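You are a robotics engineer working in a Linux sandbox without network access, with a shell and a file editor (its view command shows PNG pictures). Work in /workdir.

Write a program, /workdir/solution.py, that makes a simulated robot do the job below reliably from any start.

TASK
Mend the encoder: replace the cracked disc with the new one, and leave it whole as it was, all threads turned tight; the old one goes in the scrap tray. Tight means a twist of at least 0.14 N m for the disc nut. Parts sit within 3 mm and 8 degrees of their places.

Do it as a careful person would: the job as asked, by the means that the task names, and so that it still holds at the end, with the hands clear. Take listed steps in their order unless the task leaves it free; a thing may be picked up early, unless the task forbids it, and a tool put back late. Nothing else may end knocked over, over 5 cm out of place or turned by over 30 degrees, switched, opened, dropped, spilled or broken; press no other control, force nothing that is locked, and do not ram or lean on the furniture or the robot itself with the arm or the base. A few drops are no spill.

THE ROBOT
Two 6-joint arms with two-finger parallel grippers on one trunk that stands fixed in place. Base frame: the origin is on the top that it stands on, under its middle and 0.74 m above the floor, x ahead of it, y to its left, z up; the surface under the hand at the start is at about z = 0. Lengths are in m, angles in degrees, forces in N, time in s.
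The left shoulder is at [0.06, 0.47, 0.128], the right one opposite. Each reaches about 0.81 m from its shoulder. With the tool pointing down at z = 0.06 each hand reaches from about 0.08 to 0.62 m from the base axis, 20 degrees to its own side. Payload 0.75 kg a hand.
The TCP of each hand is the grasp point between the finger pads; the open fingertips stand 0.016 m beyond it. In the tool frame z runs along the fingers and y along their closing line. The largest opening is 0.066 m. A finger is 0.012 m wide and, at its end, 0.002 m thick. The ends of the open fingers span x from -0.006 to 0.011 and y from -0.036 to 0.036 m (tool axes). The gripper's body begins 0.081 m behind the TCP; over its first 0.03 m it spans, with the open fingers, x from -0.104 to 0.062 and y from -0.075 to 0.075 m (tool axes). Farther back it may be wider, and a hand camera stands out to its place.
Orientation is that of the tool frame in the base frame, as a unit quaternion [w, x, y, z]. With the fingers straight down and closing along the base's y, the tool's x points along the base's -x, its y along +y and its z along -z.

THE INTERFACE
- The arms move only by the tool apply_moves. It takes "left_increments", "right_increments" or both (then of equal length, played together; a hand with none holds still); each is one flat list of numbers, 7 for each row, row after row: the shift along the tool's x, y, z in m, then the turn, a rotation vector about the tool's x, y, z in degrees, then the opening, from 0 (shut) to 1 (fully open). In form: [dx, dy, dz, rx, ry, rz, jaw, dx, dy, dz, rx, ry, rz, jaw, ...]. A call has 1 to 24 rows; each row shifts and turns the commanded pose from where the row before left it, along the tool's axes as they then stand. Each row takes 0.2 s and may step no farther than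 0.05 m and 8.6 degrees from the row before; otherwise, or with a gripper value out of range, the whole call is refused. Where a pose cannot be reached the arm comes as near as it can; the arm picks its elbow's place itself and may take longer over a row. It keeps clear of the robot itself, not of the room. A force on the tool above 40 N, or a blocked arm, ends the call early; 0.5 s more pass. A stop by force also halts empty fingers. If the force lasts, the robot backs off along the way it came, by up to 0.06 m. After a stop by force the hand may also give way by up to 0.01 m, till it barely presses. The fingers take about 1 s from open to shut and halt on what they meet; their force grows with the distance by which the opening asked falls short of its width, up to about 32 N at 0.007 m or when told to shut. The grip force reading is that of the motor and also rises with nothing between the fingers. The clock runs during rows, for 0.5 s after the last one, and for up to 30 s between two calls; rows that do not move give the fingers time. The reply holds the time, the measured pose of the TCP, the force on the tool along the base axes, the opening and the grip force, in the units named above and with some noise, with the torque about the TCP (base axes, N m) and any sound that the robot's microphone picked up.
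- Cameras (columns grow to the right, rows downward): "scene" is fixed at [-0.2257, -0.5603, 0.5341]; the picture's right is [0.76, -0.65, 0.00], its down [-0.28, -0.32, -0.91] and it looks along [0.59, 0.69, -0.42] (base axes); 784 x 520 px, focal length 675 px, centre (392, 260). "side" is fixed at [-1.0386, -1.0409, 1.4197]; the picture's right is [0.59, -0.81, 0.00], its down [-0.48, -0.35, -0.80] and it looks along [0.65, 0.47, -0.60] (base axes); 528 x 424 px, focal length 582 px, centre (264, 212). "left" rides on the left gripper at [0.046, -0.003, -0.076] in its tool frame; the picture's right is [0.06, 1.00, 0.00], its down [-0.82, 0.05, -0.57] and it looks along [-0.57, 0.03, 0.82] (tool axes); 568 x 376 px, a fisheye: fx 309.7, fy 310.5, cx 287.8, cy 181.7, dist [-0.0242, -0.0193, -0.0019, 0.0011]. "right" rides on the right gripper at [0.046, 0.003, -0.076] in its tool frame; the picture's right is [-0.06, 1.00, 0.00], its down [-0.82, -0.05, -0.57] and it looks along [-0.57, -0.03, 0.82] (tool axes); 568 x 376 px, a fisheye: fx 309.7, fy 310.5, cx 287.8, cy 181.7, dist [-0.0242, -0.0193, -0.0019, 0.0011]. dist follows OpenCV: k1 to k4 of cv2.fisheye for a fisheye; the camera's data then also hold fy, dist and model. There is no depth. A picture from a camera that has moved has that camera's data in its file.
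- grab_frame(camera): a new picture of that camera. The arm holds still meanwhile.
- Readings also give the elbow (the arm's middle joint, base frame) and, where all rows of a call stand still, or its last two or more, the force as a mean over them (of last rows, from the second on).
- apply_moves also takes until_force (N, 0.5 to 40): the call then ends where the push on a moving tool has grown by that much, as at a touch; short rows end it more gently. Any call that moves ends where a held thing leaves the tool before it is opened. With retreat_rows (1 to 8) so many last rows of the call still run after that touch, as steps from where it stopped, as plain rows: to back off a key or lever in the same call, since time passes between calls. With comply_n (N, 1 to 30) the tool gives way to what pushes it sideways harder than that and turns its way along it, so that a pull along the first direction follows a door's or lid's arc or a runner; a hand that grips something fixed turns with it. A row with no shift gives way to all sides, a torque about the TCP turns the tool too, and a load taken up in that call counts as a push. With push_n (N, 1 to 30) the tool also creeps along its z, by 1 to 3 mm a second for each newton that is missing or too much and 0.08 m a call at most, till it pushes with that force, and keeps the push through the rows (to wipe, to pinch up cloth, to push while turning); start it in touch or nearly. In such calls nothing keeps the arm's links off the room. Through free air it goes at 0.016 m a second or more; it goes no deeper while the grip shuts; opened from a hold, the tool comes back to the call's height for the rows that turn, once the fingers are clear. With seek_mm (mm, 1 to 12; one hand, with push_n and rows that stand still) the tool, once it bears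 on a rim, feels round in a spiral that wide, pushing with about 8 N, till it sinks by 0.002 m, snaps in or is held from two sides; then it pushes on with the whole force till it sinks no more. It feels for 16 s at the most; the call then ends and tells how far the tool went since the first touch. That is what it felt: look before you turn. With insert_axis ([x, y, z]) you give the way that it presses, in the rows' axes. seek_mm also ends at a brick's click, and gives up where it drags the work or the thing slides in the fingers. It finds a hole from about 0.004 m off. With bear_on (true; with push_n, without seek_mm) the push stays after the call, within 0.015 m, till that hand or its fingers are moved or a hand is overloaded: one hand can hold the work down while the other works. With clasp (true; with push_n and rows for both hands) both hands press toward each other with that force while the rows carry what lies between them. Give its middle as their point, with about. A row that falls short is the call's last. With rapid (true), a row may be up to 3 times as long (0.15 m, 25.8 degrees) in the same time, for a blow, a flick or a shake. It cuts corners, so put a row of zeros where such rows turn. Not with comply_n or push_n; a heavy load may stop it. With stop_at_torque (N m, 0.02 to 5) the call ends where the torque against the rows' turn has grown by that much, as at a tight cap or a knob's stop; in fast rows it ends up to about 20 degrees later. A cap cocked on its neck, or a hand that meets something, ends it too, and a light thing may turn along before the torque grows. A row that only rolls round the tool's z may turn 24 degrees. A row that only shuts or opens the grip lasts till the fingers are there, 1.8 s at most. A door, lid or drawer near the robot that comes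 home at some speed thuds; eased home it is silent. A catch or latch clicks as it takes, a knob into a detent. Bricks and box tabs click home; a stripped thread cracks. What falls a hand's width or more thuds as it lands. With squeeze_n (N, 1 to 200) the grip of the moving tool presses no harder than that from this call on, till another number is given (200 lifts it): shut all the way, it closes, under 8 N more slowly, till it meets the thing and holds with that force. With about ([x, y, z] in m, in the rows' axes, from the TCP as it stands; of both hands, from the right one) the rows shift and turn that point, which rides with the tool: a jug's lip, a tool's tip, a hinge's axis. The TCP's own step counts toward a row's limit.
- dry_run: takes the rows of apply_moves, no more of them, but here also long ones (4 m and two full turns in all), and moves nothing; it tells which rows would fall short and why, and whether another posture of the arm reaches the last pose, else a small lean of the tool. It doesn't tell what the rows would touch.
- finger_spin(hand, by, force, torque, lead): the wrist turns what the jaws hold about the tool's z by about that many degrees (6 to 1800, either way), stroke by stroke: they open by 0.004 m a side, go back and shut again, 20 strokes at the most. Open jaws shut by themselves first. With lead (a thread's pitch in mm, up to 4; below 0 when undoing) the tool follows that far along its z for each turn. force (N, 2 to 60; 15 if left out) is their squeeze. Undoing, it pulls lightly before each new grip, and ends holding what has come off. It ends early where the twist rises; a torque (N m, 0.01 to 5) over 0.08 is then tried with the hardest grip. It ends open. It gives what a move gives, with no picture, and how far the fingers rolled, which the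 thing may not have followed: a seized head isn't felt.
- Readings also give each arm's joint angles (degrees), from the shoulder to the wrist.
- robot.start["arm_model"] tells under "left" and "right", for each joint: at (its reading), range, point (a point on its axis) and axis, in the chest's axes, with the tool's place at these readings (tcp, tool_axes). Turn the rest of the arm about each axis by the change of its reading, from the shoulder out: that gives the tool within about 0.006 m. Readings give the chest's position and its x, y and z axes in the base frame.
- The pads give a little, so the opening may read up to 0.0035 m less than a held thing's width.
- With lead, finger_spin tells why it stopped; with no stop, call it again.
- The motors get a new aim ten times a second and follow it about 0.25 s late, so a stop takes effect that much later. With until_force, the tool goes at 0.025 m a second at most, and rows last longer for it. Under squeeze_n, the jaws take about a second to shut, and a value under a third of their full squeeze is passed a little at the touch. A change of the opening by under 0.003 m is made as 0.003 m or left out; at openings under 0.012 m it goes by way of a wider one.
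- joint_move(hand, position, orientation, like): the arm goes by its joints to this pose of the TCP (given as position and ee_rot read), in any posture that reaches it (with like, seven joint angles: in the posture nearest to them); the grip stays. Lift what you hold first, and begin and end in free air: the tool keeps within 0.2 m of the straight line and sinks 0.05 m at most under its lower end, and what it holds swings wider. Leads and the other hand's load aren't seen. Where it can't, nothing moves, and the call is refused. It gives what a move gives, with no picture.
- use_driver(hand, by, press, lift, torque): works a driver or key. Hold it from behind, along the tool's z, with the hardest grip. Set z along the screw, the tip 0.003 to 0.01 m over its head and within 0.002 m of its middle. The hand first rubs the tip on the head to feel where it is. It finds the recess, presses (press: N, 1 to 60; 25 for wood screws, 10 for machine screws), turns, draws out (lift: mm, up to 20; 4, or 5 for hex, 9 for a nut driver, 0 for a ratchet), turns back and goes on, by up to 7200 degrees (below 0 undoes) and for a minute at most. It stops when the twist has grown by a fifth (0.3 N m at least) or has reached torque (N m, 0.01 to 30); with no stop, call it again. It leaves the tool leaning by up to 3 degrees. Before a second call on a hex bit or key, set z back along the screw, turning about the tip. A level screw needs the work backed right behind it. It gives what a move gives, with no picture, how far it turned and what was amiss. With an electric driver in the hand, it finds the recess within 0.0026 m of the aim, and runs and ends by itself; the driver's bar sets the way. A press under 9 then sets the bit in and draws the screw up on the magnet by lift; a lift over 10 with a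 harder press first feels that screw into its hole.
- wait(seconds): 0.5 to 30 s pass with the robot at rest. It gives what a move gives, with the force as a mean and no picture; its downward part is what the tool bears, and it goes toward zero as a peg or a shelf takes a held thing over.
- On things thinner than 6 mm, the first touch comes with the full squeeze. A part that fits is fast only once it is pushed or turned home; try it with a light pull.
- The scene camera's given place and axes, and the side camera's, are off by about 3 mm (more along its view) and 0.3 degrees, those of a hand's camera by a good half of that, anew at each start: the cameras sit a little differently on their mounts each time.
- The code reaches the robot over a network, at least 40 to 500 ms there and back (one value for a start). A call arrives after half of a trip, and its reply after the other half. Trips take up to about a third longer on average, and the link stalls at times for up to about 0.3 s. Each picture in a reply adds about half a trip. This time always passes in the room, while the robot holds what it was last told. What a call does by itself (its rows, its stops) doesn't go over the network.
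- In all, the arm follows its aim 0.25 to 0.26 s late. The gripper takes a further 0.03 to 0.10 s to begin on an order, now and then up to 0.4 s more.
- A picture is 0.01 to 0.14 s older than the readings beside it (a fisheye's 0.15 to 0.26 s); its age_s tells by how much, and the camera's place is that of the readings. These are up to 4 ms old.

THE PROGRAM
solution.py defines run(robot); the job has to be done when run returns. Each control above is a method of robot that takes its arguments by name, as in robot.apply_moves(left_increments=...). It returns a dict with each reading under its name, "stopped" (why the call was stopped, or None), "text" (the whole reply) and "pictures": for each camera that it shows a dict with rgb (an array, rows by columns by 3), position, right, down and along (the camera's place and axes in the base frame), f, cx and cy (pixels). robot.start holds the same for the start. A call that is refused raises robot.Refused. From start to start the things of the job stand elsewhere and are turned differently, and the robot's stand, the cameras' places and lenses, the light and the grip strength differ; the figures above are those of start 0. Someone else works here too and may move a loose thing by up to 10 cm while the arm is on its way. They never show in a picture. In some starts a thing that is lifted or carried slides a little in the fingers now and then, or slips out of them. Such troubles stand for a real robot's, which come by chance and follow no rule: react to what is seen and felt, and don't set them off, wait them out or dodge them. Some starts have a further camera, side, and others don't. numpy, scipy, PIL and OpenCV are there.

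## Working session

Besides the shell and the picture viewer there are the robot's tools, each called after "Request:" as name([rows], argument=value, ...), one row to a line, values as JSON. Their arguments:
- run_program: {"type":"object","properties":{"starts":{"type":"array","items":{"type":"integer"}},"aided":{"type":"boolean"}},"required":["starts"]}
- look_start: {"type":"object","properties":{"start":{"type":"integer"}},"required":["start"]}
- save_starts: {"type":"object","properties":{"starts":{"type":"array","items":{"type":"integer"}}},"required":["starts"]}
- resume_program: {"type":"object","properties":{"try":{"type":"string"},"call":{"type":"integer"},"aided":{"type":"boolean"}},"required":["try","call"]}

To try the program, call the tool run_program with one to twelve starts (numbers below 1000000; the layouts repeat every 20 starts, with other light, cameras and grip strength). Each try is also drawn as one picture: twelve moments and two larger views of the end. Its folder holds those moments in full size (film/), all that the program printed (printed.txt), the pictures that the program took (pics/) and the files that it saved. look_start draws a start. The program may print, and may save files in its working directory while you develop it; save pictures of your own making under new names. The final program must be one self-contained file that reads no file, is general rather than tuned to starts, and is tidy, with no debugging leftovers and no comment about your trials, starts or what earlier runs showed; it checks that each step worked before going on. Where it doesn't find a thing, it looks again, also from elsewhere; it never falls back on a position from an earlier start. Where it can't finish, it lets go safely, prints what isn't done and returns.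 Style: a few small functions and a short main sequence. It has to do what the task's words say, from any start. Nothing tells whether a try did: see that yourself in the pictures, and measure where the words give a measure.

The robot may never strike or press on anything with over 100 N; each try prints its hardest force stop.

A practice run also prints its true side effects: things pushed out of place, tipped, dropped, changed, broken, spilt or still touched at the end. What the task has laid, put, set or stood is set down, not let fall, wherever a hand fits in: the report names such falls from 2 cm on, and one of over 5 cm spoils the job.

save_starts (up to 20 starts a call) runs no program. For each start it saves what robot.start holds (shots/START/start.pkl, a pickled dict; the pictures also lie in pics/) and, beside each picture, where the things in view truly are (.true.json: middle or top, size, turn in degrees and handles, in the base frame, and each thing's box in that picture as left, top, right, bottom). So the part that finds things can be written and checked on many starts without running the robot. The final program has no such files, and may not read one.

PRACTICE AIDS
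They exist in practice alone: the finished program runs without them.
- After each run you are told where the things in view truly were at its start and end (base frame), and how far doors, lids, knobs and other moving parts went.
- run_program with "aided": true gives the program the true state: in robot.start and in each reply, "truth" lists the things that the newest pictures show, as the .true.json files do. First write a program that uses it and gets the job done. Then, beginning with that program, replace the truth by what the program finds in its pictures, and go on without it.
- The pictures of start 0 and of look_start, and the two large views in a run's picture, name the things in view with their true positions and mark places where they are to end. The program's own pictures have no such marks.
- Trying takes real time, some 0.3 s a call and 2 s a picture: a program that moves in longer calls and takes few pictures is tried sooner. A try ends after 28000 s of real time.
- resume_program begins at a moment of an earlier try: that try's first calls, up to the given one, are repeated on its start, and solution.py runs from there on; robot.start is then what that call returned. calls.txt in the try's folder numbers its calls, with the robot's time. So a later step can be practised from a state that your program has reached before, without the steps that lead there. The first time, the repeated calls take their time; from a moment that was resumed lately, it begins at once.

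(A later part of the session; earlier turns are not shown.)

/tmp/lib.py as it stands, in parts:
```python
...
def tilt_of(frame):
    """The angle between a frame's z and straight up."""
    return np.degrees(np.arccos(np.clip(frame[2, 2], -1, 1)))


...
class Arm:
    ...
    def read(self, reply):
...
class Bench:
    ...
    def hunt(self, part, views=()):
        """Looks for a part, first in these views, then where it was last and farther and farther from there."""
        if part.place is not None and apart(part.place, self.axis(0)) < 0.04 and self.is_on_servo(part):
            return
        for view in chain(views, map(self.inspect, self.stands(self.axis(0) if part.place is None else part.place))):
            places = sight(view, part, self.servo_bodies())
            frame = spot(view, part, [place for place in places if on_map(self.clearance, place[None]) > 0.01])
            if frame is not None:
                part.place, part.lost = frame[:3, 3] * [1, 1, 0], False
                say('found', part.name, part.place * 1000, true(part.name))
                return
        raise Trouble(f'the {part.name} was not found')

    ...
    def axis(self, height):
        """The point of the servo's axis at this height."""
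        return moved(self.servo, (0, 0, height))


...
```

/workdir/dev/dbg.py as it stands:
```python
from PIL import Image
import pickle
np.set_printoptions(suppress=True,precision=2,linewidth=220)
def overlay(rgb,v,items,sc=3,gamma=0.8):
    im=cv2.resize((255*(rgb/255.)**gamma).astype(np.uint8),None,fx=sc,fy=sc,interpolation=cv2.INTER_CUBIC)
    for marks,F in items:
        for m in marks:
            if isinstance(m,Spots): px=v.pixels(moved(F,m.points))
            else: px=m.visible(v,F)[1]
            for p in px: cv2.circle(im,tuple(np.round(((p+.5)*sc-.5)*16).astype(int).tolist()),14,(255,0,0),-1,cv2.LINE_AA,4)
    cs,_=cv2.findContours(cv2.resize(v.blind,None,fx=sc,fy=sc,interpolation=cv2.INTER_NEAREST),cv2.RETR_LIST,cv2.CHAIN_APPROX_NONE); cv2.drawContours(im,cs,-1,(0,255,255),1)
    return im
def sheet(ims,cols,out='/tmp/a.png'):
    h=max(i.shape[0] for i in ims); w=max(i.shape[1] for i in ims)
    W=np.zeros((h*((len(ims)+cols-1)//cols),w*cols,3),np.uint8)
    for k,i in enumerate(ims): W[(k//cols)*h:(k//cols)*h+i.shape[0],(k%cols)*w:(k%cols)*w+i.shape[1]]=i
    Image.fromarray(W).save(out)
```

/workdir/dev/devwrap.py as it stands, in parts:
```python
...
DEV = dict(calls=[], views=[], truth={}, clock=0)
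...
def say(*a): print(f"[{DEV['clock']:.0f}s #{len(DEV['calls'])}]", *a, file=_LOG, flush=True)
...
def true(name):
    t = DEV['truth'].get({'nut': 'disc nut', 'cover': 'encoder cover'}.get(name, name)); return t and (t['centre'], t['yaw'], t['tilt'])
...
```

```bash
cd /workdir/dev; cat held.py; cat calls.py; python3 calls.py 029_start5 86 113 | cut -c1-230
```

```text
import pickle, sys, numpy as np
from scipy.spatial.transform import Rotation as R
# held.py RUN a b : truth of held part against the tool
D=pickle.load(open(f'/workdir/runs/{sys.argv[1]}/dev.pkl','rb')); a,b=int(sys.argv[2]),int(sys.argv[3]); first=D.get('first',0)
for k,(n,kw,r) in enumerate(D['calls'],1):
    if a<=k+first<=b and n!='grab_frame':
        h='left' if 'left_increments' in kw else 'right'
        st=D['states'][k-1]['arms'][h]; name=sys.argv[4] if len(sys.argv)>4 else st['held'] or '#'
        t=[t for t in r.get('truth',[]) if name in t['name'] and 'centre' in t and (name!='nut' or 'nut' in t['name'])]
        w,x,y,z=r[h+'_ee_rot']; M=R.from_quat([x,y,z,w]).as_matrix()
        print(k+first,r['clock'],h[0],r[h+'_position'],'yaw',round(np.degrees(np.arctan2(-M[0,1],M[1,1])),1),'gap',r[h+'_finger_gap'],r[h+'_grasp_force'],'F',r[h+'_wrist_force'],t and (t[0]['centre'],t[0]['yaw'],t[0]['tilt'],np.round((np.array(t[0]['centre'])-r[h+'_position'])*1000)),r.get('heard') or '',r['stopped'] or '')
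import sys,pickle,numpy as np
np.set_printoptions(suppress=True,precision=1,linewidth=250,sign=' ',floatmode='fixed')
D=pickle.load(open(f'/workdir/runs/{sys.argv[1]}/dev.pkl','rb')); a,b=int(sys.argv[2]),int(sys.argv[3])
for n,(name,kw,r) in enumerate(D['calls'],1):
    if a<=n<=b and name=='apply_moves':
        h='right' if 'right_increments' in kw else 'left'; rows=np.reshape(kw[h+'_increments'],(-1,7))
        print(n,h[0],f"{r['clock']:6.1f}",len(rows),'cmd',rows[:,:3].sum(0)*1000,rows[:,3:6].sum(0),f'{rows[-1,6]*66:.0f}','pos',np.array(r[h+'_position'])*1000,'F',np.array(r[h+'_wrist_force']),'T',[f'{t:.2f}' for t in r[h+'_wrist_torque']][2],f"gap {r[h+'_finger_gap']*1000:.1f} q6 {r[h+'_joint angles'][6]}",{k:v for k,v in kw.items() if 'incr' not in k},(r['stopped'] or '')[:20])
    elif a<=n<=b: print(n,name)
86 r  150.4 14 cmd [ 1.7 -8.4  0.0] [   0.0    0.0  329.7] 37 pos [278.8 -71.0 148.5] F [ 0.3  1.6  0.9] T 0.05 gap 36.3 q6 163.8 {} 
87 r  151.5 1 cmd [ 0.0  0.0  0.0] [ 0.0  0.0  0.0] 0 pos [278.5 -70.9 148.4] F [ 2.8  3.1  2.4] T 0.01 gap 20.4 q6 164.6 {'squeeze_n': 200} 
88 r  154.9 14 cmd [ 1.7  8.4 -0.9] [   0.0    0.0 -329.6] 0 pos [278.4 -70.8 148.9] F [ 2.1  2.5  2.0] T -0.01 gap 20.4 q6 -164.0 {} 
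89 r  156.4 4 cmd [-0.5  0.7 -9.7] [ 0.3  1.2  0.1] 0 pos [278.3 -70.7 148.9] F [ 2.1  3.0 -1.2] T 0.03 gap 20.4 q6 -164.6 {} 
90 r  157.9 4 cmd [-0.1  0.2 -2.5] [ 0.1  0.3  0.0] 0 pos [278.2 -71.1 149.2] F [ 4.9  7.5  0.1] T 0.01 gap 20.4 q6 -164.6 {} 
91 r  159.3 4 cmd [-0.1  0.2 -2.5] [ 0.1  0.3  0.0] 0 pos [278.2 -71.1 149.7] F [ 3.5  3.6 -3.8] T 0.04 gap 20.4 q6 -164.6 {} 
92 r  160.7 4 cmd [-0.1  0.2 -2.5] [ 0.1  0.3  0.0] 0 pos [277.9 -71.2 154.7] F [ 4.3  7.7  2.8] T -0.02 gap 20.4 q6 -164.6 {} 
93 r  163.0 8 cmd [  1.8   0.4 -12.4] [-0.5 -1.7  0.2] 0 pos [277.8 -71.3 173.9] F [-2.6 -5.2 -3.8] T -0.01 gap 20.4 q6 -164.7 {} 
94 r  164.7 10 cmd [ 1.2 -5.8  0.0] [   0.0    0.0  227.0] 0 pos [278.0 -70.5 178.5] F [ 0.7 -0.5  1.1] T 0.01 gap 0.0 q6 -103.4 {} stopped in row 3 (ri
95 r  166.1 4 cmd [  1.2   1.1 -22.8] [ 0.6  0.2  0.3] 0 pos [277.5 -71.5 192.0] F [-1.9 -2.0 -4.9] T -0.04 gap 0.0 q6 -103.5 {} 
96 r  168.2 7 cmd [ 0.9 -4.2  0.0] [   0.0    0.0  164.4] 0 pos [279.5 -71.3 196.9] F [-1.5 -3.1 -2.5] T 0.02 gap 0.0 q6 59.8 {} 
97 r  169.3 2 cmd [ 1.0  0.0  0.8] [-0.3  0.2  2.4] 0 pos [280.1 -70.4 197.1] F [ 3.5  5.9  3.0] T 0.01 gap 0.0 q6 62.6 {} 
98 grab_frame
99 r  171.1 1 cmd [ 0.0  0.0  0.0] [ 0.0  0.0  0.0] 37 pos [279.2 -70.2 197.1] F [ 3.6  5.5  1.2] T 0.04 gap 37.0 q6 62.7 {} 
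100 r  172.9 6 cmd [-0.7 -1.1 17.1] [-0.1 -0.0  0.1] 37 pos [281.2 -72.1 179.9] F [ 4.0  7.7  2.3] T 0.00 gap 37.0 q6 62.7 {} 
101 grab_frame
102 r  175.1 6 cmd [  2.3   1.5  15.0] [-0.3 -0.2 -0.4] 37 pos [279.8 -70.9 166.2] F [ 3.0  5.4  2.7] T 0.01 gap 37.0 q6 63.1 {} 
103 grab_frame
104 r  177.5 7 cmd [  0.7   1.0  27.5] [ 2.2  0.9 -1.4] 37 pos [280.7 -71.5 149.0] F [ 0.5  1.8  2.9] T -0.02 gap 37.0 q6 62.1 {} 
105 r  179.1 4 cmd [ 1.4 -0.5 -2.8] [-0.9 -0.5 -0.1] 37 pos [280.3 -71.6 146.2] F [ 1.9  3.4  3.0] T -0.02 gap 37.0 q6 61.9 {} 
106 r  180.3 1 cmd [ 0.0  0.0  0.0] [ 0.0  0.0  0.0] 0 pos [279.9 -71.1 146.0] F [ 3.3  4.2  4.9] T -0.06 gap 20.4 q6 61.7 {'squeeze_n': 200} 
107 r  182.9 10 cmd [ 1.2  5.8 -0.6] [   0.0    0.0 -226.7] 0 pos [277.4 -72.1 142.2] F [ 2.8  6.1  6.6] T -0.19 gap 20.8 q6 -163.2 {} 
108 r  184.4 4 cmd [-0.2  0.4 -5.8] [ 0.2  0.7  0.0] 0 pos [277.4 -72.1 142.1] F [ 4.6  7.2 -2.0] T -0.13 gap 20.7 q6 -164.1 {} 
109 r  185.9 4 cmd [-0.1  0.2 -2.5] [ 0.1  0.3  0.0] 0 pos [277.4 -72.2 142.4] F [ 2.4  4.5 -1.9] T -0.03 gap 20.7 q6 -164.5 {} 
110 r  187.4 4 cmd [-0.1  0.2 -2.5] [ 0.1  0.3  0.0] 0 pos [277.2 -72.5 143.7] F [ 3.5  6.9 -0.9] T -0.03 gap 20.7 q6 -164.5 {} 
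111 r  188.8 4 cmd [-0.1  0.2 -2.5] [ 0.1  0.3  0.0] 0 pos [276.3 -72.2 146.2] F [ 3.0  5.8 -1.3] T 0.00 gap 20.7 q6 -164.5 {} 
112 r  191.3 9 cmd [  2.2   0.6 -17.7] [-0.6 -1.9  0.3] 0 pos [276.5 -72.4 170.9] F [-3.0 -5.9 -3.8] T 0.02 gap 20.6 q6 -164.7 {} 
113 r  193.9 10 cmd [ 1.2 -5.8  0.0] [   0.0    0.0  226.4] 0 pos [278.6 -71.0 177.6] F [-0.9 -1.7 -1.3] T -0.01 gap 20.5 q6 60.7 {} 
```

```bash
cd /workdir/dev && python3 - <<'E'
p=open('p6_job.py').read()
p=p.replace('''    if frame is not None:
        say('check', (frame[:3, 3] - bench.axis(part.seat)) * 1000, tilt_of(frame), true(part.name))
''','''    say('check', frame is not None and ((frame[:3, 3] - bench.axis(part.seat)) * 1000, tilt_of(frame)), true(part.name))
''')
open('p6_job.py','w').write(p)
E
cat > build.sh <<'E'
#!/bin/bash
# build.sh [experiment file] : practice build with the logging wrapper;  build.sh final : the tidy program
cd /workdir/dev
parts=$(ls p[1-9]_*.py)
cat $parts > /tmp/lib.py
if [ "$1" = final ]; then cat $parts | grep -v -E '^\s*(say|note|keep)\(' > ../solution.py; else cat $parts $1 devwrap.py > ../solution.py; fi
python3 -m py_compile ../solution.py && wc -l ../solution.py
[ "$1" = final ] && grep -n -E 'say\(|note\(|keep\(|true\(|\.number|DEV' ../solution.py
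true
E
./build.sh final; python3 -m pyflakes ../solution.py 2>&1 | head; mkdir -p keep; cp ../solution.py keep/final_v1.py; for f in p[1-6]_*.py; do cp $f keep/v1_$f; done
```

```text
1224 ../solution.py
python3.13: No module named pyflakes
```

Request:
run_program(starts=[100,129,153,175,201,222,243,264,286,310,331,356])

```text
start 100: the program ran to its end; ended at 601 s after 298 calls; force stops 0; side effects: none; picture: runs/030_start100/film.png
truly, at the start (base frame, m): new disc middle [0.305, -0.232, 0.011], turned -68.0 degrees; encoder cover middle [0.275, -0.07, 0.123], turned -90.0 degrees; scrap top [0.285, 0.16, 0.004], turned -90.0 degrees; scrap tray middle [0.285, 0.16, 0.01], turned -90.0 degrees; spares tray middle [0.305, -0.232, 0.01], turned -68.0 degrees; leaflet middle [0.575, -0.103, 0.133], turned -97.0 degrees
truly, at the end (base frame, m): new disc middle [0.275, -0.07, 0.12], turned -69.0 degrees; disc nut middle [0.275, -0.07, 0.134], turned -124.0 degrees; encoder cover middle [0.275, -0.07, 0.123], turned -90.0 degrees; cracked disc middle [0.296, 0.164, 0.011], turned -89.0 degrees; scrap top [0.285, 0.16, 0.004], turned -90.0 degrees; spares tray middle [0.305, -0.232, 0.01], turned -68.0 degrees; scrap tray middle [0.285, 0.16, 0.01], turned -90.0 degrees; leaflet middle [0.575, -0.103, 0.133], turned -97.0 degrees
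The encoder is mended.

start 129: the program ran to its end; ended at 566 s after 297 calls; force stops 0; side effects: none; picture: runs/030_start129/film.png
truly, at the start (base frame, m): new disc middle [0.346, -0.281, 0.011], turned -66.0 degrees; encoder cover middle [0.275, -0.07, 0.123], turned -90.0 degrees; scrap top [0.285, 0.16, 0.004], turned -90.0 degrees; spares tray middle [0.346, -0.281, 0.01], turned -66.0 degrees; calculator middle [0.605, 0.4, 0.01], turned -99.0 degrees; leaflet middle [0.581, -0.006, 0.133], turned -90.0 degrees; scrap tray middle [0.285, 0.16, 0.01], turned -90.0 degrees
truly, at the end (base frame, m): new disc middle [0.275, -0.07, 0.12], turned -68.0 degrees; disc nut middle [0.275, -0.07, 0.134], turned -119.0 degrees; encoder cover middle [0.275, -0.07, 0.123], turned -101.0 degrees; cracked disc middle [0.296, 0.162, 0.011], turned -104.0 degrees; scrap top [0.285, 0.16, 0.004], turned -90.0 degrees; spares tray middle [0.346, -0.279, 0.01], turned -66.0 degrees; scrap tray middle [0.285, 0.16, 0.01], turned -90.0 degrees
Once more, as the cover is not where it was.
The encoder is mended.

start 153: the program ran to its end; ended at 573 s after 288 calls; force stops 0; side effects: none; picture: runs/030_start153/film.png
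truly, at the start (base frame, m): new disc middle [0.178, -0.276, 0.011], turned -80.0 degrees; encoder cover middle [0.275, -0.07, 0.123], turned -90.0 degrees; scrap top [0.285, 0.16, 0.004], turned -90.0 degrees; leaflet middle [0.529, -0.107, 0.133], turned -83.0 degrees; spares tray middle [0.178, -0.276, 0.01], turned -80.0 degrees; calculator middle [0.605, 0.4, 0.01], turned -99.0 degrees; scrap tray middle [0.285, 0.16, 0.01], turned -90.0 degrees
truly, at the end (base frame, m): new disc middle [0.275, -0.07, 0.12], turned -79.0 degrees; disc nut middle [0.275, -0.07, 0.134], turned -121.0 degrees; encoder cover middle [0.275, -0.07, 0.123], turned -90.0 degrees; cracked disc middle [0.286, 0.16, 0.011], turned -92.0 degrees; scrap top [0.285, 0.158, 0.004], turned -90.0 degrees; spares tray middle [0.178, -0.274, 0.01], turned -80.0 degrees; scrap tray middle [0.285, 0.158, 0.01], turned -90.0 degrees; leaflet middle [0.529, -0.107, 0.133], turned -83.0 degrees
The encoder is mended.

start 175: the program ran to its end; ended at 666 s after 328 calls; force stops 0; side effects: none; picture: runs/030_start175/film.png
truly, at the start (base frame, m): new disc middle [0.301, -0.236, 0.011], turned -64.0 degrees; encoder cover middle [0.275, -0.07, 0.123], turned -90.0 degrees; scrap top [0.285, 0.16, 0.004], turned -90.0 degrees; spares tray middle [0.301, -0.236, 0.01], turned -64.0 degrees; scrap tray middle [0.285, 0.16, 0.01], turned -90.0 degrees; leaflet middle [0.581, -0.061, 0.133], turned -79.0 degrees
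truly, at the end (base frame, m): new disc middle [0.275, -0.07, 0.12], turned -70.0 degrees; disc nut middle [0.275, -0.07, 0.134], turned -123.0 degrees; encoder cover middle [0.275, -0.07, 0.123], turned -91.0 degrees; cracked disc middle [0.285, 0.168, 0.011], turned -90.0 degrees; scrap top [0.284, 0.163, 0.004], turned -90.0 degrees; spares tray middle [0.303, -0.232, 0.01], turned -64.0 degrees; scrap tray middle [0.284, 0.163, 0.01], turned -90.0 degrees
The encoder is mended.

start 201: the program ran to its end; ended at 620 s after 338 calls; force stops 0; side effects: none; picture: runs/030_start201/film.png
truly, at the start (base frame, m): new disc middle [0.247, -0.22, 0.011], turned -75.0 degrees; encoder cover middle [0.275, -0.02, 0.123], turned -90.0 degrees; scrap top [0.285, 0.21, 0.004], turned -90.0 degrees; scrap tray middle [0.285, 0.21, 0.01], turned -90.0 degrees; spares tray middle [0.247, -0.22, 0.01], turned -75.0 degrees; leaflet middle [0.488, -0.064, 0.133], turned -95.0 degrees
truly, at the end (base frame, m): new disc middle [0.275, -0.02, 0.12], turned -74.0 degrees; disc nut middle [0.275, -0.02, 0.134], turned -120.0 degrees; encoder cover middle [0.275, -0.02, 0.123], turned -88.0 degrees; cracked disc middle [0.293, 0.217, 0.011], turned -91.0 degrees; scrap top [0.285, 0.21, 0.004], turned -90.0 degrees; spares tray middle [0.249, -0.218, 0.01], turned -74.0 degrees; scrap tray middle [0.285, 0.21, 0.01], turned -90.0 degrees; leaflet middle [0.488, -0.064, 0.133], turned -95.0 degrees
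The encoder is mended.

start 222: the program ran to its end; ended at 569 s after 313 calls; force stops 0; side effects: none; picture: runs/030_start222/film.png
truly, at the start (base frame, m): new disc middle [0.203, -0.306, 0.011], turned -63.0 degrees; encoder cover middle [0.275, -0.07, 0.123], turned -90.0 degrees; scrap top [0.285, 0.16, 0.004], turned -90.0 degrees; scrap tray middle [0.285, 0.16, 0.01], turned -90.0 degrees; spares tray middle [0.203, -0.306, 0.01], turned -63.0 degrees; leaflet middle [0.546, 0.028, 0.133], turned -71.0 degrees
truly, at the end (base frame, m): new disc middle [0.275, -0.07, 0.12], turned -62.0 degrees; disc nut middle [0.275, -0.07, 0.134], turned -117.0 degrees; encoder cover middle [0.275, -0.07, 0.123], turned -90.0 degrees; cracked disc middle [0.277, 0.172, 0.011], turned -45.0 degrees; scrap top [0.285, 0.16, 0.004], turned -90.0 degrees; spares tray middle [0.201, -0.304, 0.01], turned -63.0 degrees; scrap tray middle [0.285, 0.16, 0.01], turned -90.0 degrees
Once more, as the cracked disc is not where it was.
The encoder is mended.

start 243: the program ran to its end; ended at 516 s after 296 calls; force stops 0; side effects: none; picture: runs/030_start243/film.png
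truly, at the start (base frame, m): new disc middle [0.174, -0.188, 0.011], turned -106.0 degrees; encoder cover middle [0.225, 0.03, 0.123], turned -90.0 degrees; scrap top [0.235, 0.26, 0.004], turned -90.0 degrees; leaflet middle [0.472, 0.035, 0.133], turned -99.0 degrees; scrap tray middle [0.235, 0.26, 0.01], turned -90.0 degrees; spares tray middle [0.174, -0.188, 0.01], turned -106.0 degrees
truly, at the end (base frame, m): new disc middle [0.225, 0.03, 0.12], turned -106.0 degrees; disc nut middle [0.225, 0.03, 0.134], turned -119.0 degrees; encoder cover middle [0.137, 0.186, 0.023], turned -91.0 degrees; cracked disc middle [0.248, 0.265, 0.011], turned -91.0 degrees; scrap top [0.235, 0.26, 0.004], turned -90.0 degrees; scrap tray middle [0.235, 0.26, 0.01], turned -90.0 degrees; spares tray middle [0.174, -0.188, 0.01], turned -106.0 degrees; leaflet middle [0.472, 0.035, 0.133], turned -99.0 degrees; calculator middle [0.555, 0.5, 0.01], turned -99.0 degrees
Stopped, as the servo could not be made out. Not done: closing the cover.

start 264: the program ran to its end; ended at 623 s after 356 calls; force stops 0; side effects: none; picture: runs/030_start264/film.png
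truly, at the start (base frame, m): new disc middle [0.32, -0.241, 0.011], turned -82.0 degrees; encoder cover middle [0.275, -0.02, 0.123], turned -90.0 degrees; scrap top [0.285, 0.21, 0.004], turned -90.0 degrees; scrap tray middle [0.285, 0.21, 0.01], turned -90.0 degrees; spares tray middle [0.32, -0.241, 0.01], turned -82.0 degrees; leaflet middle [0.566, 0.019, 0.133], turned -96.0 degrees
truly, at the end (base frame, m): new disc middle [0.275, -0.02, 0.12], turned -81.0 degrees; disc nut middle [0.275, -0.02, 0.134], turned -122.0 degrees; encoder cover middle [0.275, -0.02, 0.123], turned -90.0 degrees; cracked disc middle [0.293, 0.209, 0.011], turned -89.0 degrees; scrap top [0.285, 0.207, 0.004], turned -90.0 degrees; spares tray middle [0.32, -0.241, 0.01], turned -82.0 degrees; scrap tray middle [0.285, 0.207, 0.01], turned -90.0 degrees
The encoder is mended.

start 286: the program ran to its end; ended at 603 s after 330 calls; force stops 0; side effects: none; picture: runs/030_start286/film.png
truly, at the start (base frame, m): new disc middle [0.165, -0.063, 0.011], turned -68.0 degrees; encoder cover middle [0.275, 0.03, 0.123], turned -90.0 degrees; scrap top [0.285, 0.26, 0.004], turned -90.0 degrees; scrap tray middle [0.285, 0.26, 0.01], turned -90.0 degrees; leaflet middle [0.53, 0.122, 0.133], turned -110.0 degrees
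truly, at the end (base frame, m): new disc middle [0.275, 0.03, 0.12], turned -33.0 degrees; disc nut middle [0.275, 0.03, 0.134], turned -122.0 degrees; encoder cover middle [0.185, 0.174, 0.023], turned -85.0 degrees; cracked disc middle [0.304, 0.26, 0.011], turned -90.0 degrees; scrap top [0.285, 0.26, 0.004], turned -90.0 degrees; scrap tray middle [0.285, 0.26, 0.01], turned -90.0 degrees; leaflet middle [0.53, 0.122, 0.133], turned -110.0 degrees; spares tray middle [0.164, -0.065, 0.01], turned -68.0 degrees
Stopped, as the servo could not be made out. Not done: closing the cover.

start 310: the program ran to its end; ended at 551 s after 297 calls; force stops 0; side effects: none; picture: runs/030_start310/film.png
truly, at the start (base frame, m): new disc middle [0.156, -0.011, 0.011], turned -78.0 degrees; encoder cover middle [0.275, 0.08, 0.123], turned -90.0 degrees; scrap top [0.285, 0.31, 0.004], turned -90.0 degrees; scrap tray middle [0.285, 0.31, 0.01], turned -90.0 degrees; calculator middle [0.605, 0.55, 0.01], turned -99.0 degrees
truly, at the end (base frame, m): new disc middle [0.275, 0.08, 0.12], turned -2.0 degrees; encoder cover middle [0.275, 0.08, 0.123], turned -88.0 degrees; cracked disc middle [0.308, 0.318, 0.011], turned -89.0 degrees; scrap top [0.285, 0.313, 0.004], turned -90.0 degrees; scrap tray middle [0.285, 0.313, 0.01], turned -90.0 degrees; spares tray middle [0.155, -0.012, 0.01], turned -78.0 degrees; leaflet middle [0.508, -0.012, 0.133], turned -74.0 degrees
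Once more, as the nut slipped out of the fingers.
The encoder is mended.

start 331: the program ran to its end; ended at 565 s after 320 calls; force stops 0; side effects: none; picture: runs/030_start331/film.png
truly, at the start (base frame, m): new disc middle [0.007, -0.253, 0.011], turned -53.0 degrees; encoder cover middle [0.125, -0.07, 0.123], turned -90.0 degrees; scrap top [0.135, 0.16, 0.004], turned -90.0 degrees; calculator middle [0.455, 0.4, 0.01], turned -99.0 degrees; insulating tape middle [0.485, -0.57, 0.01], turned -90.0 degrees
truly, at the end (base frame, m): new disc middle [0.125, -0.07, 0.12], turned -54.0 degrees; disc nut middle [0.125, -0.07, 0.134], turned -119.0 degrees; encoder cover middle [0.125, -0.07, 0.123], turned -90.0 degrees; cracked disc middle [0.137, 0.16, 0.011], turned -91.0 degrees; scrap top [0.135, 0.156, 0.004], turned -90.0 degrees; scrap tray middle [0.135, 0.156, 0.01], turned -90.0 degrees; calculator middle [0.455, 0.4, 0.01], turned -99.0 degrees; spares tray middle [0.007, -0.253, 0.01], turned -53.0 degrees; leaflet middle [0.419, -0.013, 0.133], turned -83.0 degrees; insulating tape middle [0.485, -0.57, 0.01], turned -90.0 degrees
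The encoder is mended.

start 356: the program ran to its end; ended at 575 s after 317 calls; force stops 0; side effects: none; picture: runs/030_start356/film.png
truly, at the start (base frame, m): new disc middle [0.188, -0.235, 0.011], turned -108.0 degrees; encoder cover middle [0.125, -0.02, 0.123], turned -90.0 degrees; scrap top [0.135, 0.21, 0.004], turned -90.0 degrees; leaflet middle [0.413, -0.121, 0.133], turned -91.0 degrees; spares tray middle [0.188, -0.235, 0.01], turned -108.0 degrees; scrap tray middle [0.135, 0.21, 0.01], turned -90.0 degrees
truly, at the end (base frame, m): new disc middle [0.125, -0.02, 0.12], turned -111.0 degrees; disc nut middle [0.125, -0.02, 0.134], turned -119.0 degrees; encoder cover middle [0.125, -0.02, 0.123], turned -94.0 degrees; cracked disc middle [0.142, 0.219, 0.011], turned -90.0 degrees; scrap top [0.135, 0.21, 0.004], turned -90.0 degrees; spares tray middle [0.188, -0.235, 0.01], turned -108.0 degrees; scrap tray middle [0.135, 0.21, 0.01], turned -90.0 degrees; leaflet middle [0.413, -0.121, 0.133], turned -91.0 degrees; calculator middle [0.455, 0.45, 0.01], turned -99.0 degrees; insulating tape middle [0.485, -0.52, 0.01], turned -90.0 degrees
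The encoder is mended.
```

```bash
cd /workdir/runs; ls 030_start243/pics | tail -12; ls 030_start286/pics | tail -12; tail -30 030_start243/calls.txt | cut -c1-160; cat ../dev/mont.py
```

```text
313_left.json
313_left.png
315_left.json
315_left.png
322_left.json
322_left.png
324_left.json
324_left.png
326_left.json
326_left.png
329_left.json
329_left.png
340_left.json
340_left.png
350_left.json
350_left.png
357_left.json
357_left.png
359_left.json
359_left.png
361_left.json
361_left.png
366_left.json
366_left.png
267 470.8 s apply_moves
268 472.9 s apply_moves
269 472.9 s grab_frame
270 475.1 s apply_moves
271 475.2 s grab_frame
272 477.5 s apply_moves
273 478.9 s apply_moves
274 481.0 s apply_moves
275 483.0 s apply_moves
276 485.2 s apply_moves
277 486.6 s apply_moves
278 486.8 s grab_frame
279 488.7 s apply_moves
280 488.8 s grab_frame
281 490.8 s apply_moves
282 490.9 s grab_frame
283 492.9 s apply_moves
284 495.6 s apply_moves
285 495.8 s grab_frame
286 498.8 s apply_moves
287 500.4 s apply_moves
288 502.0 s apply_moves
289 503.6 s apply_moves
290 505.3 s apply_moves
291 506.9 s apply_moves
292 508.1 s apply_moves
293 509.5 s apply_moves
294 511.9 s apply_moves
295 513.8 s apply_moves
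296 516.4 s apply_moves
import sys
from PIL import Image, ImageDraw
# usage: mont.py out cols scale [crop l,t,r,b|-] files...
out, cols, sc, crop = sys.argv[1], int(sys.argv[2]), float(sys.argv[3]), sys.argv[4]
ims=[]
for f in sys.argv[5:]:
    im=Image.open(f).convert('RGB')
    if crop!='-': im=im.crop(tuple(int(v) for v in crop.split(',')))
    im=im.resize((int(im.width*sc),int(im.height*sc)),Image.LANCZOS)
    ImageDraw.Draw(im).text((3,3),'/'.join(f.split('/')[-3:]).replace('/pics',''),fill=(255,255,0))
    ims.append(im)
w=max(i.width for i in ims);h=max(i.height for i in ims)
W=Image.new('RGB',(w*cols,h*((len(ims)+cols-1)//cols)))
for k,i in enumerate(ims): W.paste(i,((k%cols)*w,(k//cols)*h))
W.save(out)
```

```bash
cd /workdir/runs; python3 ../dev/mont.py /tmp/a.png 3 0.8 - 030_start243/pics/{322,324,326}_left.png 030_start286/pics/{357,359,361}_left.png && echo ok
```

```text
ok
```

View /tmp/a.png

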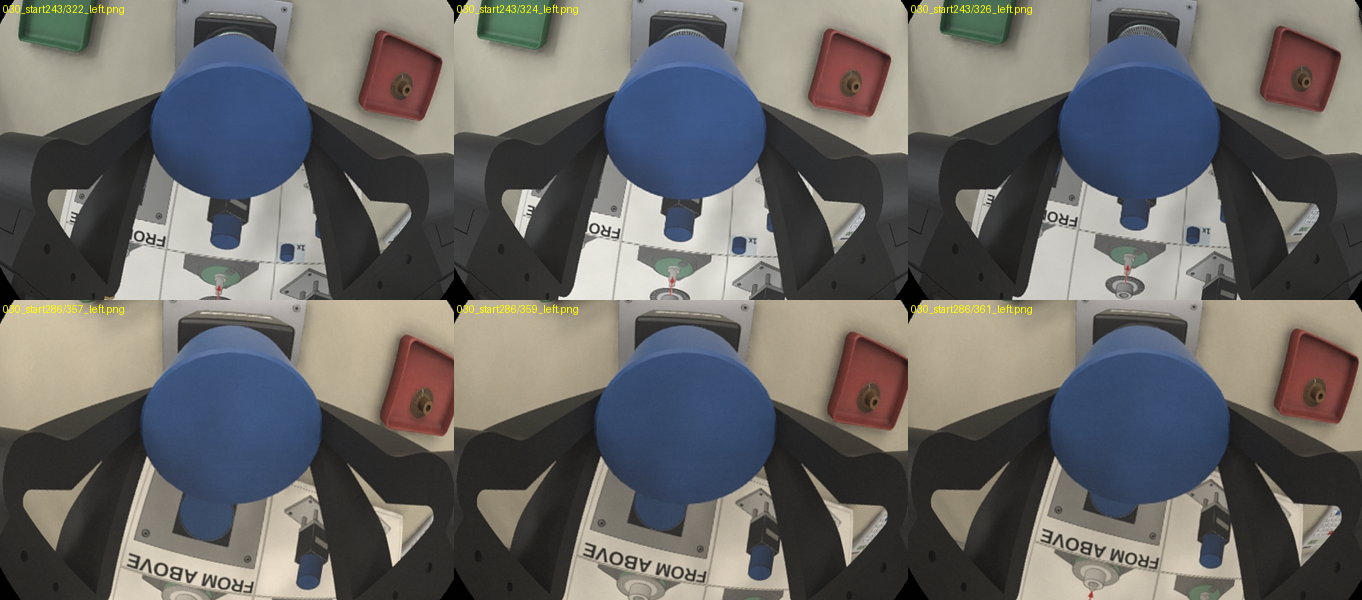

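```bash
cd /workdir/dev; ./build.sh; cat notes.py; cat load.py; cat ftest.py
```

```text
1308 ../solution.py
exec(open('/workdir/dev/load.py').read())
# notes.py RUN view... : overlays
D=load(sys.argv[1]); parts={p.name:p for p in (make_cover(),make_nut(),make_disc('cracked disc',0,0),make_disc('new disc',0,0))}
ims=[]; nums=[int(a) for a in sys.argv[2:]] or sorted({n[0] for n in D['notes']})
for k in nums:
    v=mkview(D['views'][k]); items=[]; im=None
    for n,name,F,tool in D['notes']:
        if n==k and name!='inspect':
            F=v.tool@np.linalg.inv(tool)@F
            items.append((servo_marks(name!='servo') if name.startswith('servo') else parts[name].marks,F))
    im=overlay(v.rgb,v,items,2); cv2.putText(im,str(k),(10,40),0,1.2,(255,255,0),2)
    ims.append(im[:560,200:940] if len(nums)>2 else im)
sheet(ims,min(3,len(ims)) if len(ims)!=4 else 2)
import sys,pickle
sys.path.insert(0,'/tmp')
exec(open('/tmp/lib.py').read())
exec(open('/workdir/dev/dbg.py').read())
def load(d):
    return pickle.load(open(f'/workdir/runs/{d}/dev.pkl','rb'))
def mkview(e):
    p=dict(e['picture'],rgb=cv2.imdecode(e['picture']['rgb'],1))
    v=View(p,e['bench'],e['tool'],e['mount'],e['gap']); v.rgb=p['rgb']; v.e=e
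    return v
exec(open('/workdir/dev/load.py').read())
from multiprocessing import Pool
LOG=[]
def say(*a): LOG.append(a)
def note(*a): pass
parts={'encoder cover':make_cover(),'disc nut':make_nut(),'cracked disc':make_disc('cracked disc',is_copper,0),'new disc':make_disc('new disc',is_steel,0)}
def one(run):
    D=load(run); out=[]; st=list(D['states'].values())[-1]; servo=st['servo']; cl=D['maps']['clearance']
    for n,e in enumerate(D['views']):
        if e['tool'][2,3]<0.24 or not np.any(e['bias']): continue
        v=mkview(e); v.number=n; bodies=[moved(servo,b) for b in (PLATE,block(.03,.03,0,.1),drum(.028,.1,.146))]
        for name,p in parts.items():
            t=e['truth'].get(name); t=t and np.array(t['centre'])
            LOG.clear(); places=sight(v,p,bodies); sc=LOG[-1][4]
            good=False
            for pl,s in zip(places,np.sort(sc)[::-1]):
                f=spot(v,p,[pl]); ag=LOG[-1][3]
                real=t is not None and t[2]<.04 and apart(pl,t)<.035; good|=real
                if real!=(f is not None) or (not real and ag[0]>.62): out.append(f'{run} {n} {name} real={real} accepted={f is not None} score {s:.2f} {ag} {pl[:2]*1000}')
                elif real: out.append('ok' if ag[0]>.85 and s>.8 else f'{run} {n} {name} weak {s:.2f} {ag}')
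            if not good and t is not None and t[2]<.04:
                *_,seen=v.from_above(p.height/2,bodies)
                if seen[apart(MAP,t)<p.radius+.02].mean()>.9: out.append(f'{run} {n} {name} MISSED {LOG[0][5]} {t}')
    return out
with Pool(2) as P:
    for o in P.map(one,sys.argv[1:]): print('\n'.join(l for l in o if l!='ok')); print(o.count('ok'),'ok')
```

Request:
run_program(starts=[243,286,310], aided=true)

```text
start 243: the program ran to its end; ended at 543 s after 312 calls; force stops 0; side effects: none; picture: runs/031_start243/film.png
truly, at the start (base frame, m): new disc middle [0.174, -0.188, 0.011], turned -106.0 degrees; encoder cover middle [0.225, 0.03, 0.123], turned -90.0 degrees; scrap top [0.235, 0.26, 0.004], turned -90.0 degrees; leaflet middle [0.472, 0.035, 0.133], turned -99.0 degrees; scrap tray middle [0.235, 0.26, 0.01], turned -90.0 degrees; spares tray middle [0.174, -0.188, 0.01], turned -106.0 degrees
truly, at the end (base frame, m): new disc middle [0.225, 0.03, 0.12], turned -106.0 degrees; encoder cover middle [0.225, 0.03, 0.123], turned -91.0 degrees; cracked disc middle [0.245, 0.266, 0.011], turned -90.0 degrees; scrap top [0.235, 0.26, 0.004], turned -90.0 degrees; scrap tray middle [0.235, 0.26, 0.01], turned -90.0 degrees; spares tray middle [0.174, -0.188, 0.01], turned -106.0 degrees; leaflet middle [0.472, 0.035, 0.133], turned -99.0 degrees; calculator middle [0.555, 0.5, 0.01], turned -99.0 degrees
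The encoder is mended.

start 286: the program ran to its end; ended at 545 s after 283 calls; force stops 0; side effects: none; picture: runs/031_start286/film.png
truly, at the start (base frame, m): new disc middle [0.165, -0.063, 0.011], turned -68.0 degrees; encoder cover middle [0.275, 0.03, 0.123], turned -90.0 degrees; scrap top [0.285, 0.26, 0.004], turned -90.0 degrees; scrap tray middle [0.285, 0.26, 0.01], turned -90.0 degrees; leaflet middle [0.53, 0.122, 0.133], turned -110.0 degrees
truly, at the end (base frame, m): new disc middle [0.275, 0.03, 0.12], turned -23.0 degrees; disc nut middle [0.275, 0.03, 0.134], turned -91.0 degrees; encoder cover middle [0.184, 0.171, 0.023], turned -97.0 degrees; cracked disc middle [0.309, 0.256, 0.011], turned -91.0 degrees; scrap top [0.285, 0.26, 0.004], turned -90.0 degrees; scrap tray middle [0.285, 0.26, 0.01], turned -90.0 degrees; leaflet middle [0.53, 0.122, 0.133], turned -110.0 degrees; spares tray middle [0.164, -0.062, 0.01], turned -68.0 degrees
Once more, as the nut is not where it was.
Stopped, as the servo could not be made out. Not done: closing the cover.

start 310: the program ran to its end; ended at 276 s after 155 calls; force stops 3, the hardest at 56 N; side effects: none; picture: runs/031_start310/film.png
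truly, at the start (base frame, m): new disc middle [0.156, -0.011, 0.011], turned -78.0 degrees; encoder cover middle [0.275, 0.08, 0.123], turned -90.0 degrees; scrap top [0.285, 0.31, 0.004], turned -90.0 degrees; scrap tray middle [0.285, 0.31, 0.01], turned -90.0 degrees; calculator middle [0.605, 0.55, 0.01], turned -99.0 degrees
truly, at the end (base frame, m): new disc middle [0.156, -0.011, 0.011], turned -78.0 degrees; disc nut middle [0.218, 0.206, 0.007], turned 76.0 degrees; encoder cover middle [0.1, 0.171, 0.023], turned -89.0 degrees; cracked disc middle [0.275, 0.08, 0.12], turned -90.0 degrees; scrap top [0.285, 0.31, 0.004], turned -90.0 degrees; scrap tray middle [0.285, 0.31, 0.01], turned -90.0 degrees; spares tray middle [0.156, -0.011, 0.01], turned -78.0 degrees
Stopped, as there is nowhere to put the nut. Not done: taking the nut off, scrapping the cracked disc, fitting the new disc, tightening the nut, closing the cover.
```

```bash
cd /workdir/runs; tail -12 031_start286/log.txt | cut -c1-200; echo; grep -A8 "grip cover" 031_start243/log.txt | tail -9| cut -c1-200; echo; tail -45 031_start310/log.txt | cut -c1-200; grep twist 031_start286/log.txt | tail -4
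```

```text
[483s #247] twist 0.02498968017170583 [0.08 0.11 0.18 0.18 0.22] ([0.275, 0.03, 0.134], -91.0, 0)
[489s #250] stance cover (0, 0) 0.03
[497s #255]    sight 39 cover [186. 192.] [0.98] 0.98
[497s #255]    measure 39 cover [0.96] [183.27 192.35  -8.17] [ 0.04 -0.23  0.  ]
[500s #257]    measure 40 cover [1.] [183.11 193.46  -5.2 ] [ 0.01 -0.23  0.  ]
[504s #259] grip cover gap 54.0 [ 1.46 -0.94 34.18]
[513s #264]    servo 41 [0.67 0.72 0.5 ] [276.82  42.86 130.92] [ 0.18 -0.3   1.71]
[515s #266]    servo 42 [0.68 0.8  0.5 ] [277.97  42.58 131.02] [ 0.07 -0.15  1.83]
[517s #268]    servo 43 [0.71 0.84 0.5 ] [277.14  42.01 131.17] [ 0.12 -0.23  1.74]
[519s #269] PRINT Stopped, as the servo could not be made out. Not done: closing the cover.
[522s #271] choose [184. 192.   0.] [184. 192.   0.]
[537s #279] set down cover [183.02 190.2   -5.36] [-0.5  1.8  0.6] ([0.185, 0.171, 0.023], -97.0, 1)

[493s #282] grip cover gap 54.0 [ 2.18 -0.33 34.77]
[501s #287]    servo 42 [0.85 1.   1.  ] [234.77  28.8  129.34] [ 0.03  0.17 -2.02]
[501s #287]    measure 42 cover [0.98] [236.07  26.3  155.72] [ 0.45 -0.29  0.3 ]
[501s #287] line up [ 1.17 -1.98 42.72] [ 0.45 -0.29  0.3 ] in hand [ 1.86  0.05 34.42] ([0.226, 0.028, 0.178], -91.0, 0)
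[508s #292]    servo 43 [1. 1. 1.] [235.16  27.49 130.69] [ 0.04 -0.14 -1.38]
[508s #292]    measure 43 cover [1.] [233.89  29.18 112.49] [ 0.87  0.16 -0.1 ]
[508s #292] line up [-1.    0.89 -0.51] [ 0.87  0.16 -0.1 ] in hand [ 1.92  0.05 34.36] ([0.224, 0.03, 0.136], -91.0, 1)
[510s #294]    servo 44 [1. 1. 1.] [234.92  28.41 129.85] [-0.03  0.07 -1.67]
[510s #294]    measure 44 cover [1.] [234.48  28.69 112.65] [ 0.79 -0.04 -0.12]

[14s #9] first fix right [276.74  91.94  -0.  ] [ 0.    0.   -0.65] bias [-1.29  1.44 -2.28  2.75  2.63 -0.7 ]
[31s #19]    servo 10 [0.89 0.92 1.   0.97] [288.1   86.54 134.66] [ 0.34 -2.56  2.64]
[31s #19] first fix left [276.74  91.94  -0.  ] [ 0.    0.   -0.65] bias [-1.47 -3.28  2.94  2.62  0.33 -4.4 ]
[31s #19]    sight 4 new disc [378. 166.] [0.56] 0.56
[31s #19]    measure 4 new disc [0.15 0.58 0.36 0.  ] [371.29 175.73   5.64] [-0.03 -0.01  0.  ]
[31s #19]    sight 5 new disc [154.   2.] [1.] 1.00
[31s #19]    measure 5 new disc [1.   1.   0.87 0.92] [154.42   4.42  -1.94] [ 0.02 -0.03  0.  ]
[31s #19] found new disc [154.42   4.42  -0.  ] ([0.156, -0.011, 0.011], -78.0, 0)
[35s #21]    servo 16 [1. 1. 1. 1.] [271.53  93.19 137.69] [-0.06  0.37 -1.05]
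[38s #23]    servo 17 [0.97 1.   1.   1.  ] [276.63  92.27 130.12] [ 0.09 -0.33 -0.16]
[42s #25] grip cover gap 54.0 [ 1.85 -0.47 36.15]
[45s #26]   # 26 heard: pop
[49s #29] choose [104. 184.   0.] [104. 184.   0.]
[68s #39] set down cover [103.87 183.76  -2.72] [-0.1 -1.2  1.3] ([0.1, 0.171, 0.024], -89.0, 2)
[80s #46]    servo 19 [1.   0.99 1.  ] [276.97  91.65 129.99] [ 0.02  0.18 -0.85]
[82s #48]    servo 20 [1.   0.99 1.  ] [276.32  92.36 130.23] [-0.04 -0.06 -0.67]
[92s #54] grip nut gap 20.7 [ 2.    0.9  18.96]
[94s #55] stroke level 127.3 twist 0.05 gap 20.7 [ -0.27   0.55 126.91] ([0.275, 0.08, 0.134], 9.0, 0)
[101s #59] grip nut gap 20.7 [ 0.77 -0.07 18.23]
[104s #60] stroke level 128.2 twist 0.04 gap 20.7 [ -0.2   -0.04 127.41] ([0.275, 0.08, 0.135], -23.0, 0)
[114s #66] grip nut gap 20.7 [ 0.94 -0.34 19.91]
[118s #67] stroke level 129.1 twist 0.05 gap 20.7 [ -0.36   0.19 129.85] ([0.275, 0.08, 0.136], -54.0, 0)
[126s #72] grip nut gap 20.7 [ 2.26 -0.98 20.14]
[130s #73] stroke level 130.0 twist 0.02 gap 20.7 [ -0.28  -0.38 129.44] ([0.275, 0.08, 0.137], -87.0, 0)
[143s #81] grip nut gap 20.7 [ 0.87 -0.56 19.81]
[147s #82] stroke level 130.9 twist 0.04 gap 20.4 [ -0.31  -0.08 130.32] ([0.275, 0.08, 0.138], -121.0, 0)
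[154s #86] grip nut gap 20.4 [ 1.26 -1.16 18.31]
[157s #87] stroke level 131.8 twist 0.04 gap 20.4 [ -0.04  -0.25 131.42] ([0.275, 0.08, 0.139], -154.0, 0)
[172s #96] grip nut gap 20.4 [ 0.28 -1.23 17.57]
[175s #97] stroke level 132.8 twist 0.06 gap 20.4 [ -0.67  -0.26 132.34] ([0.275, 0.08, 0.14], 175.0, 2)
[192s #107] choose [208. 224.   0.] [408. 288.   0.]
[195s #109] choose [408. 288.   0.] [408. 288.   0.]
[202s #112] set down nut [408.63 287.09  13.09] [-0.7  0.7  2.8] ([0.417, 0.276, 0.007], 76.0, 2)
[207s #115] choose [408. 288.   0.] [456. 280.   0.]
[209s #117] choose [456. 280.   0.] [456. 280.   0.]
[212s #118]   # 118 stopped in row 6 (left hand): the force on the tool passed its limit at 54 N (the readings are from after the stop); the commanded pose is now the mea
[220s #123] set down nut [478.45 272.61 169.24] [-0.4 -0.9  4.8] ([0.486, 0.261, 0.164], 84.0, 8)
[224s #126] choose [456. 280.   0.] [456. 280.   0.]
[227s #127]   # 127 stopped in row 7 (left hand): the force on the tool passed its limit at 55 N (the readings are from after the stop); the commanded pose is now the mea
[235s #132] set down nut [476.97 273.55 169.28] [-2.   1.5  3.4] ([0.484, 0.262, 0.165], 84.0, 8)
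[239s #135] choose [456. 280.   0.] [456. 280.   0.]
[242s #136]   # 136 stopped in row 6 (left hand): the force on the tool passed its limit at 56 N (the readings are from after the stop); the commanded pose is now the mea
[245s #138] set down nut [474.57 274.79 169.82] [1.  0.3 4.4] ([0.482, 0.264, 0.165], 84.0, 8)
[247s #139] PRINT Stopped, as there is nowhere to put the nut. Not done: taking the nut off, scrapping the cracked disc, fitting the new disc, tightening the nut, closing the cover.
[250s #140]   # 140 heard: thud | stopped in row 12 (left hand): the held thing left the tool; the commanded pose is now the measured one
[448s #232] stroke level 128.2 twist 0.00 gap 20.4 [  0.06  -0.04 128.56] ([0.275, 0.03, 0.135], -2.0, 0)
[466s #237] stroke level 127.3 twist -0.02 gap 20.4 [ -0.28   0.24 126.95] ([0.275, 0.03, 0.134], 28.0, 0)
[478s #242] stroke level 127.0 twist 0.17 gap 20.4 [ -0.29   0.18 127.13] ([0.275, 0.03, 0.134], -78.0, 0)
[483s #247] twist 0.02498968017170583 [0.08 0.11 0.18 0.18 0.22] ([0.275, 0.03, 0.134], -91.0, 0)
```

```bash
cd /workdir/dev; cat maps.py; python3 notes.py 031_start286 41 43 && cp /tmp/a.png /tmp/b.png; python3 maps.py 031_start310 031_start286 && echo ok
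```

```text
exec(open('/workdir/dev/load.py').read())
ims=[]
for run in sys.argv[1:]:
    D=load(run); m=D['maps']
    im=np.zeros((*m['bare'].shape,3),np.uint8); im[m['bare']]=(200,200,180); im[m['red']]=(220,40,40)
    c=(m['clearance']>0).astype(np.uint8); cs,_=cv2.findContours(c,cv2.RETR_LIST,cv2.CHAIN_APPROX_NONE); cv2.drawContours(im,cs,-1,(0,120,255),1)
    T=[v['truth'] for v in D['views']][12]
    for n,t in T.items():
        if 'centre' not in t: continue
        p=((np.array(t['centre'][:2])-MAP[0,0,:2])/CELL).astype(int); cv2.circle(im,(int(p[1]),int(p[0])),3,(255,0,255),-1)
        if n=='leaflet':
            a=np.radians(t['yaw']); R=np.array([[np.cos(a),-np.sin(a)],[np.sin(a),np.cos(a)]]); s=np.array(t['size'][:2])/2
            P=(np.array([[1,1],[1,-1],[-1,-1],[-1,1]])*s)@R.T+t['centre'][:2]; P=((P-MAP[0,0,:2])/CELL).astype(np.int32)[:,::-1]; cv2.polylines(im,[np.ascontiguousarray(P)],True,(255,0,255),1)
    im=np.ascontiguousarray(im[::-1,::-1]); cv2.putText(im,run,(5,20),0,.6,(255,255,0),1); ims.append(im)
sheet(ims,3)
ok
```

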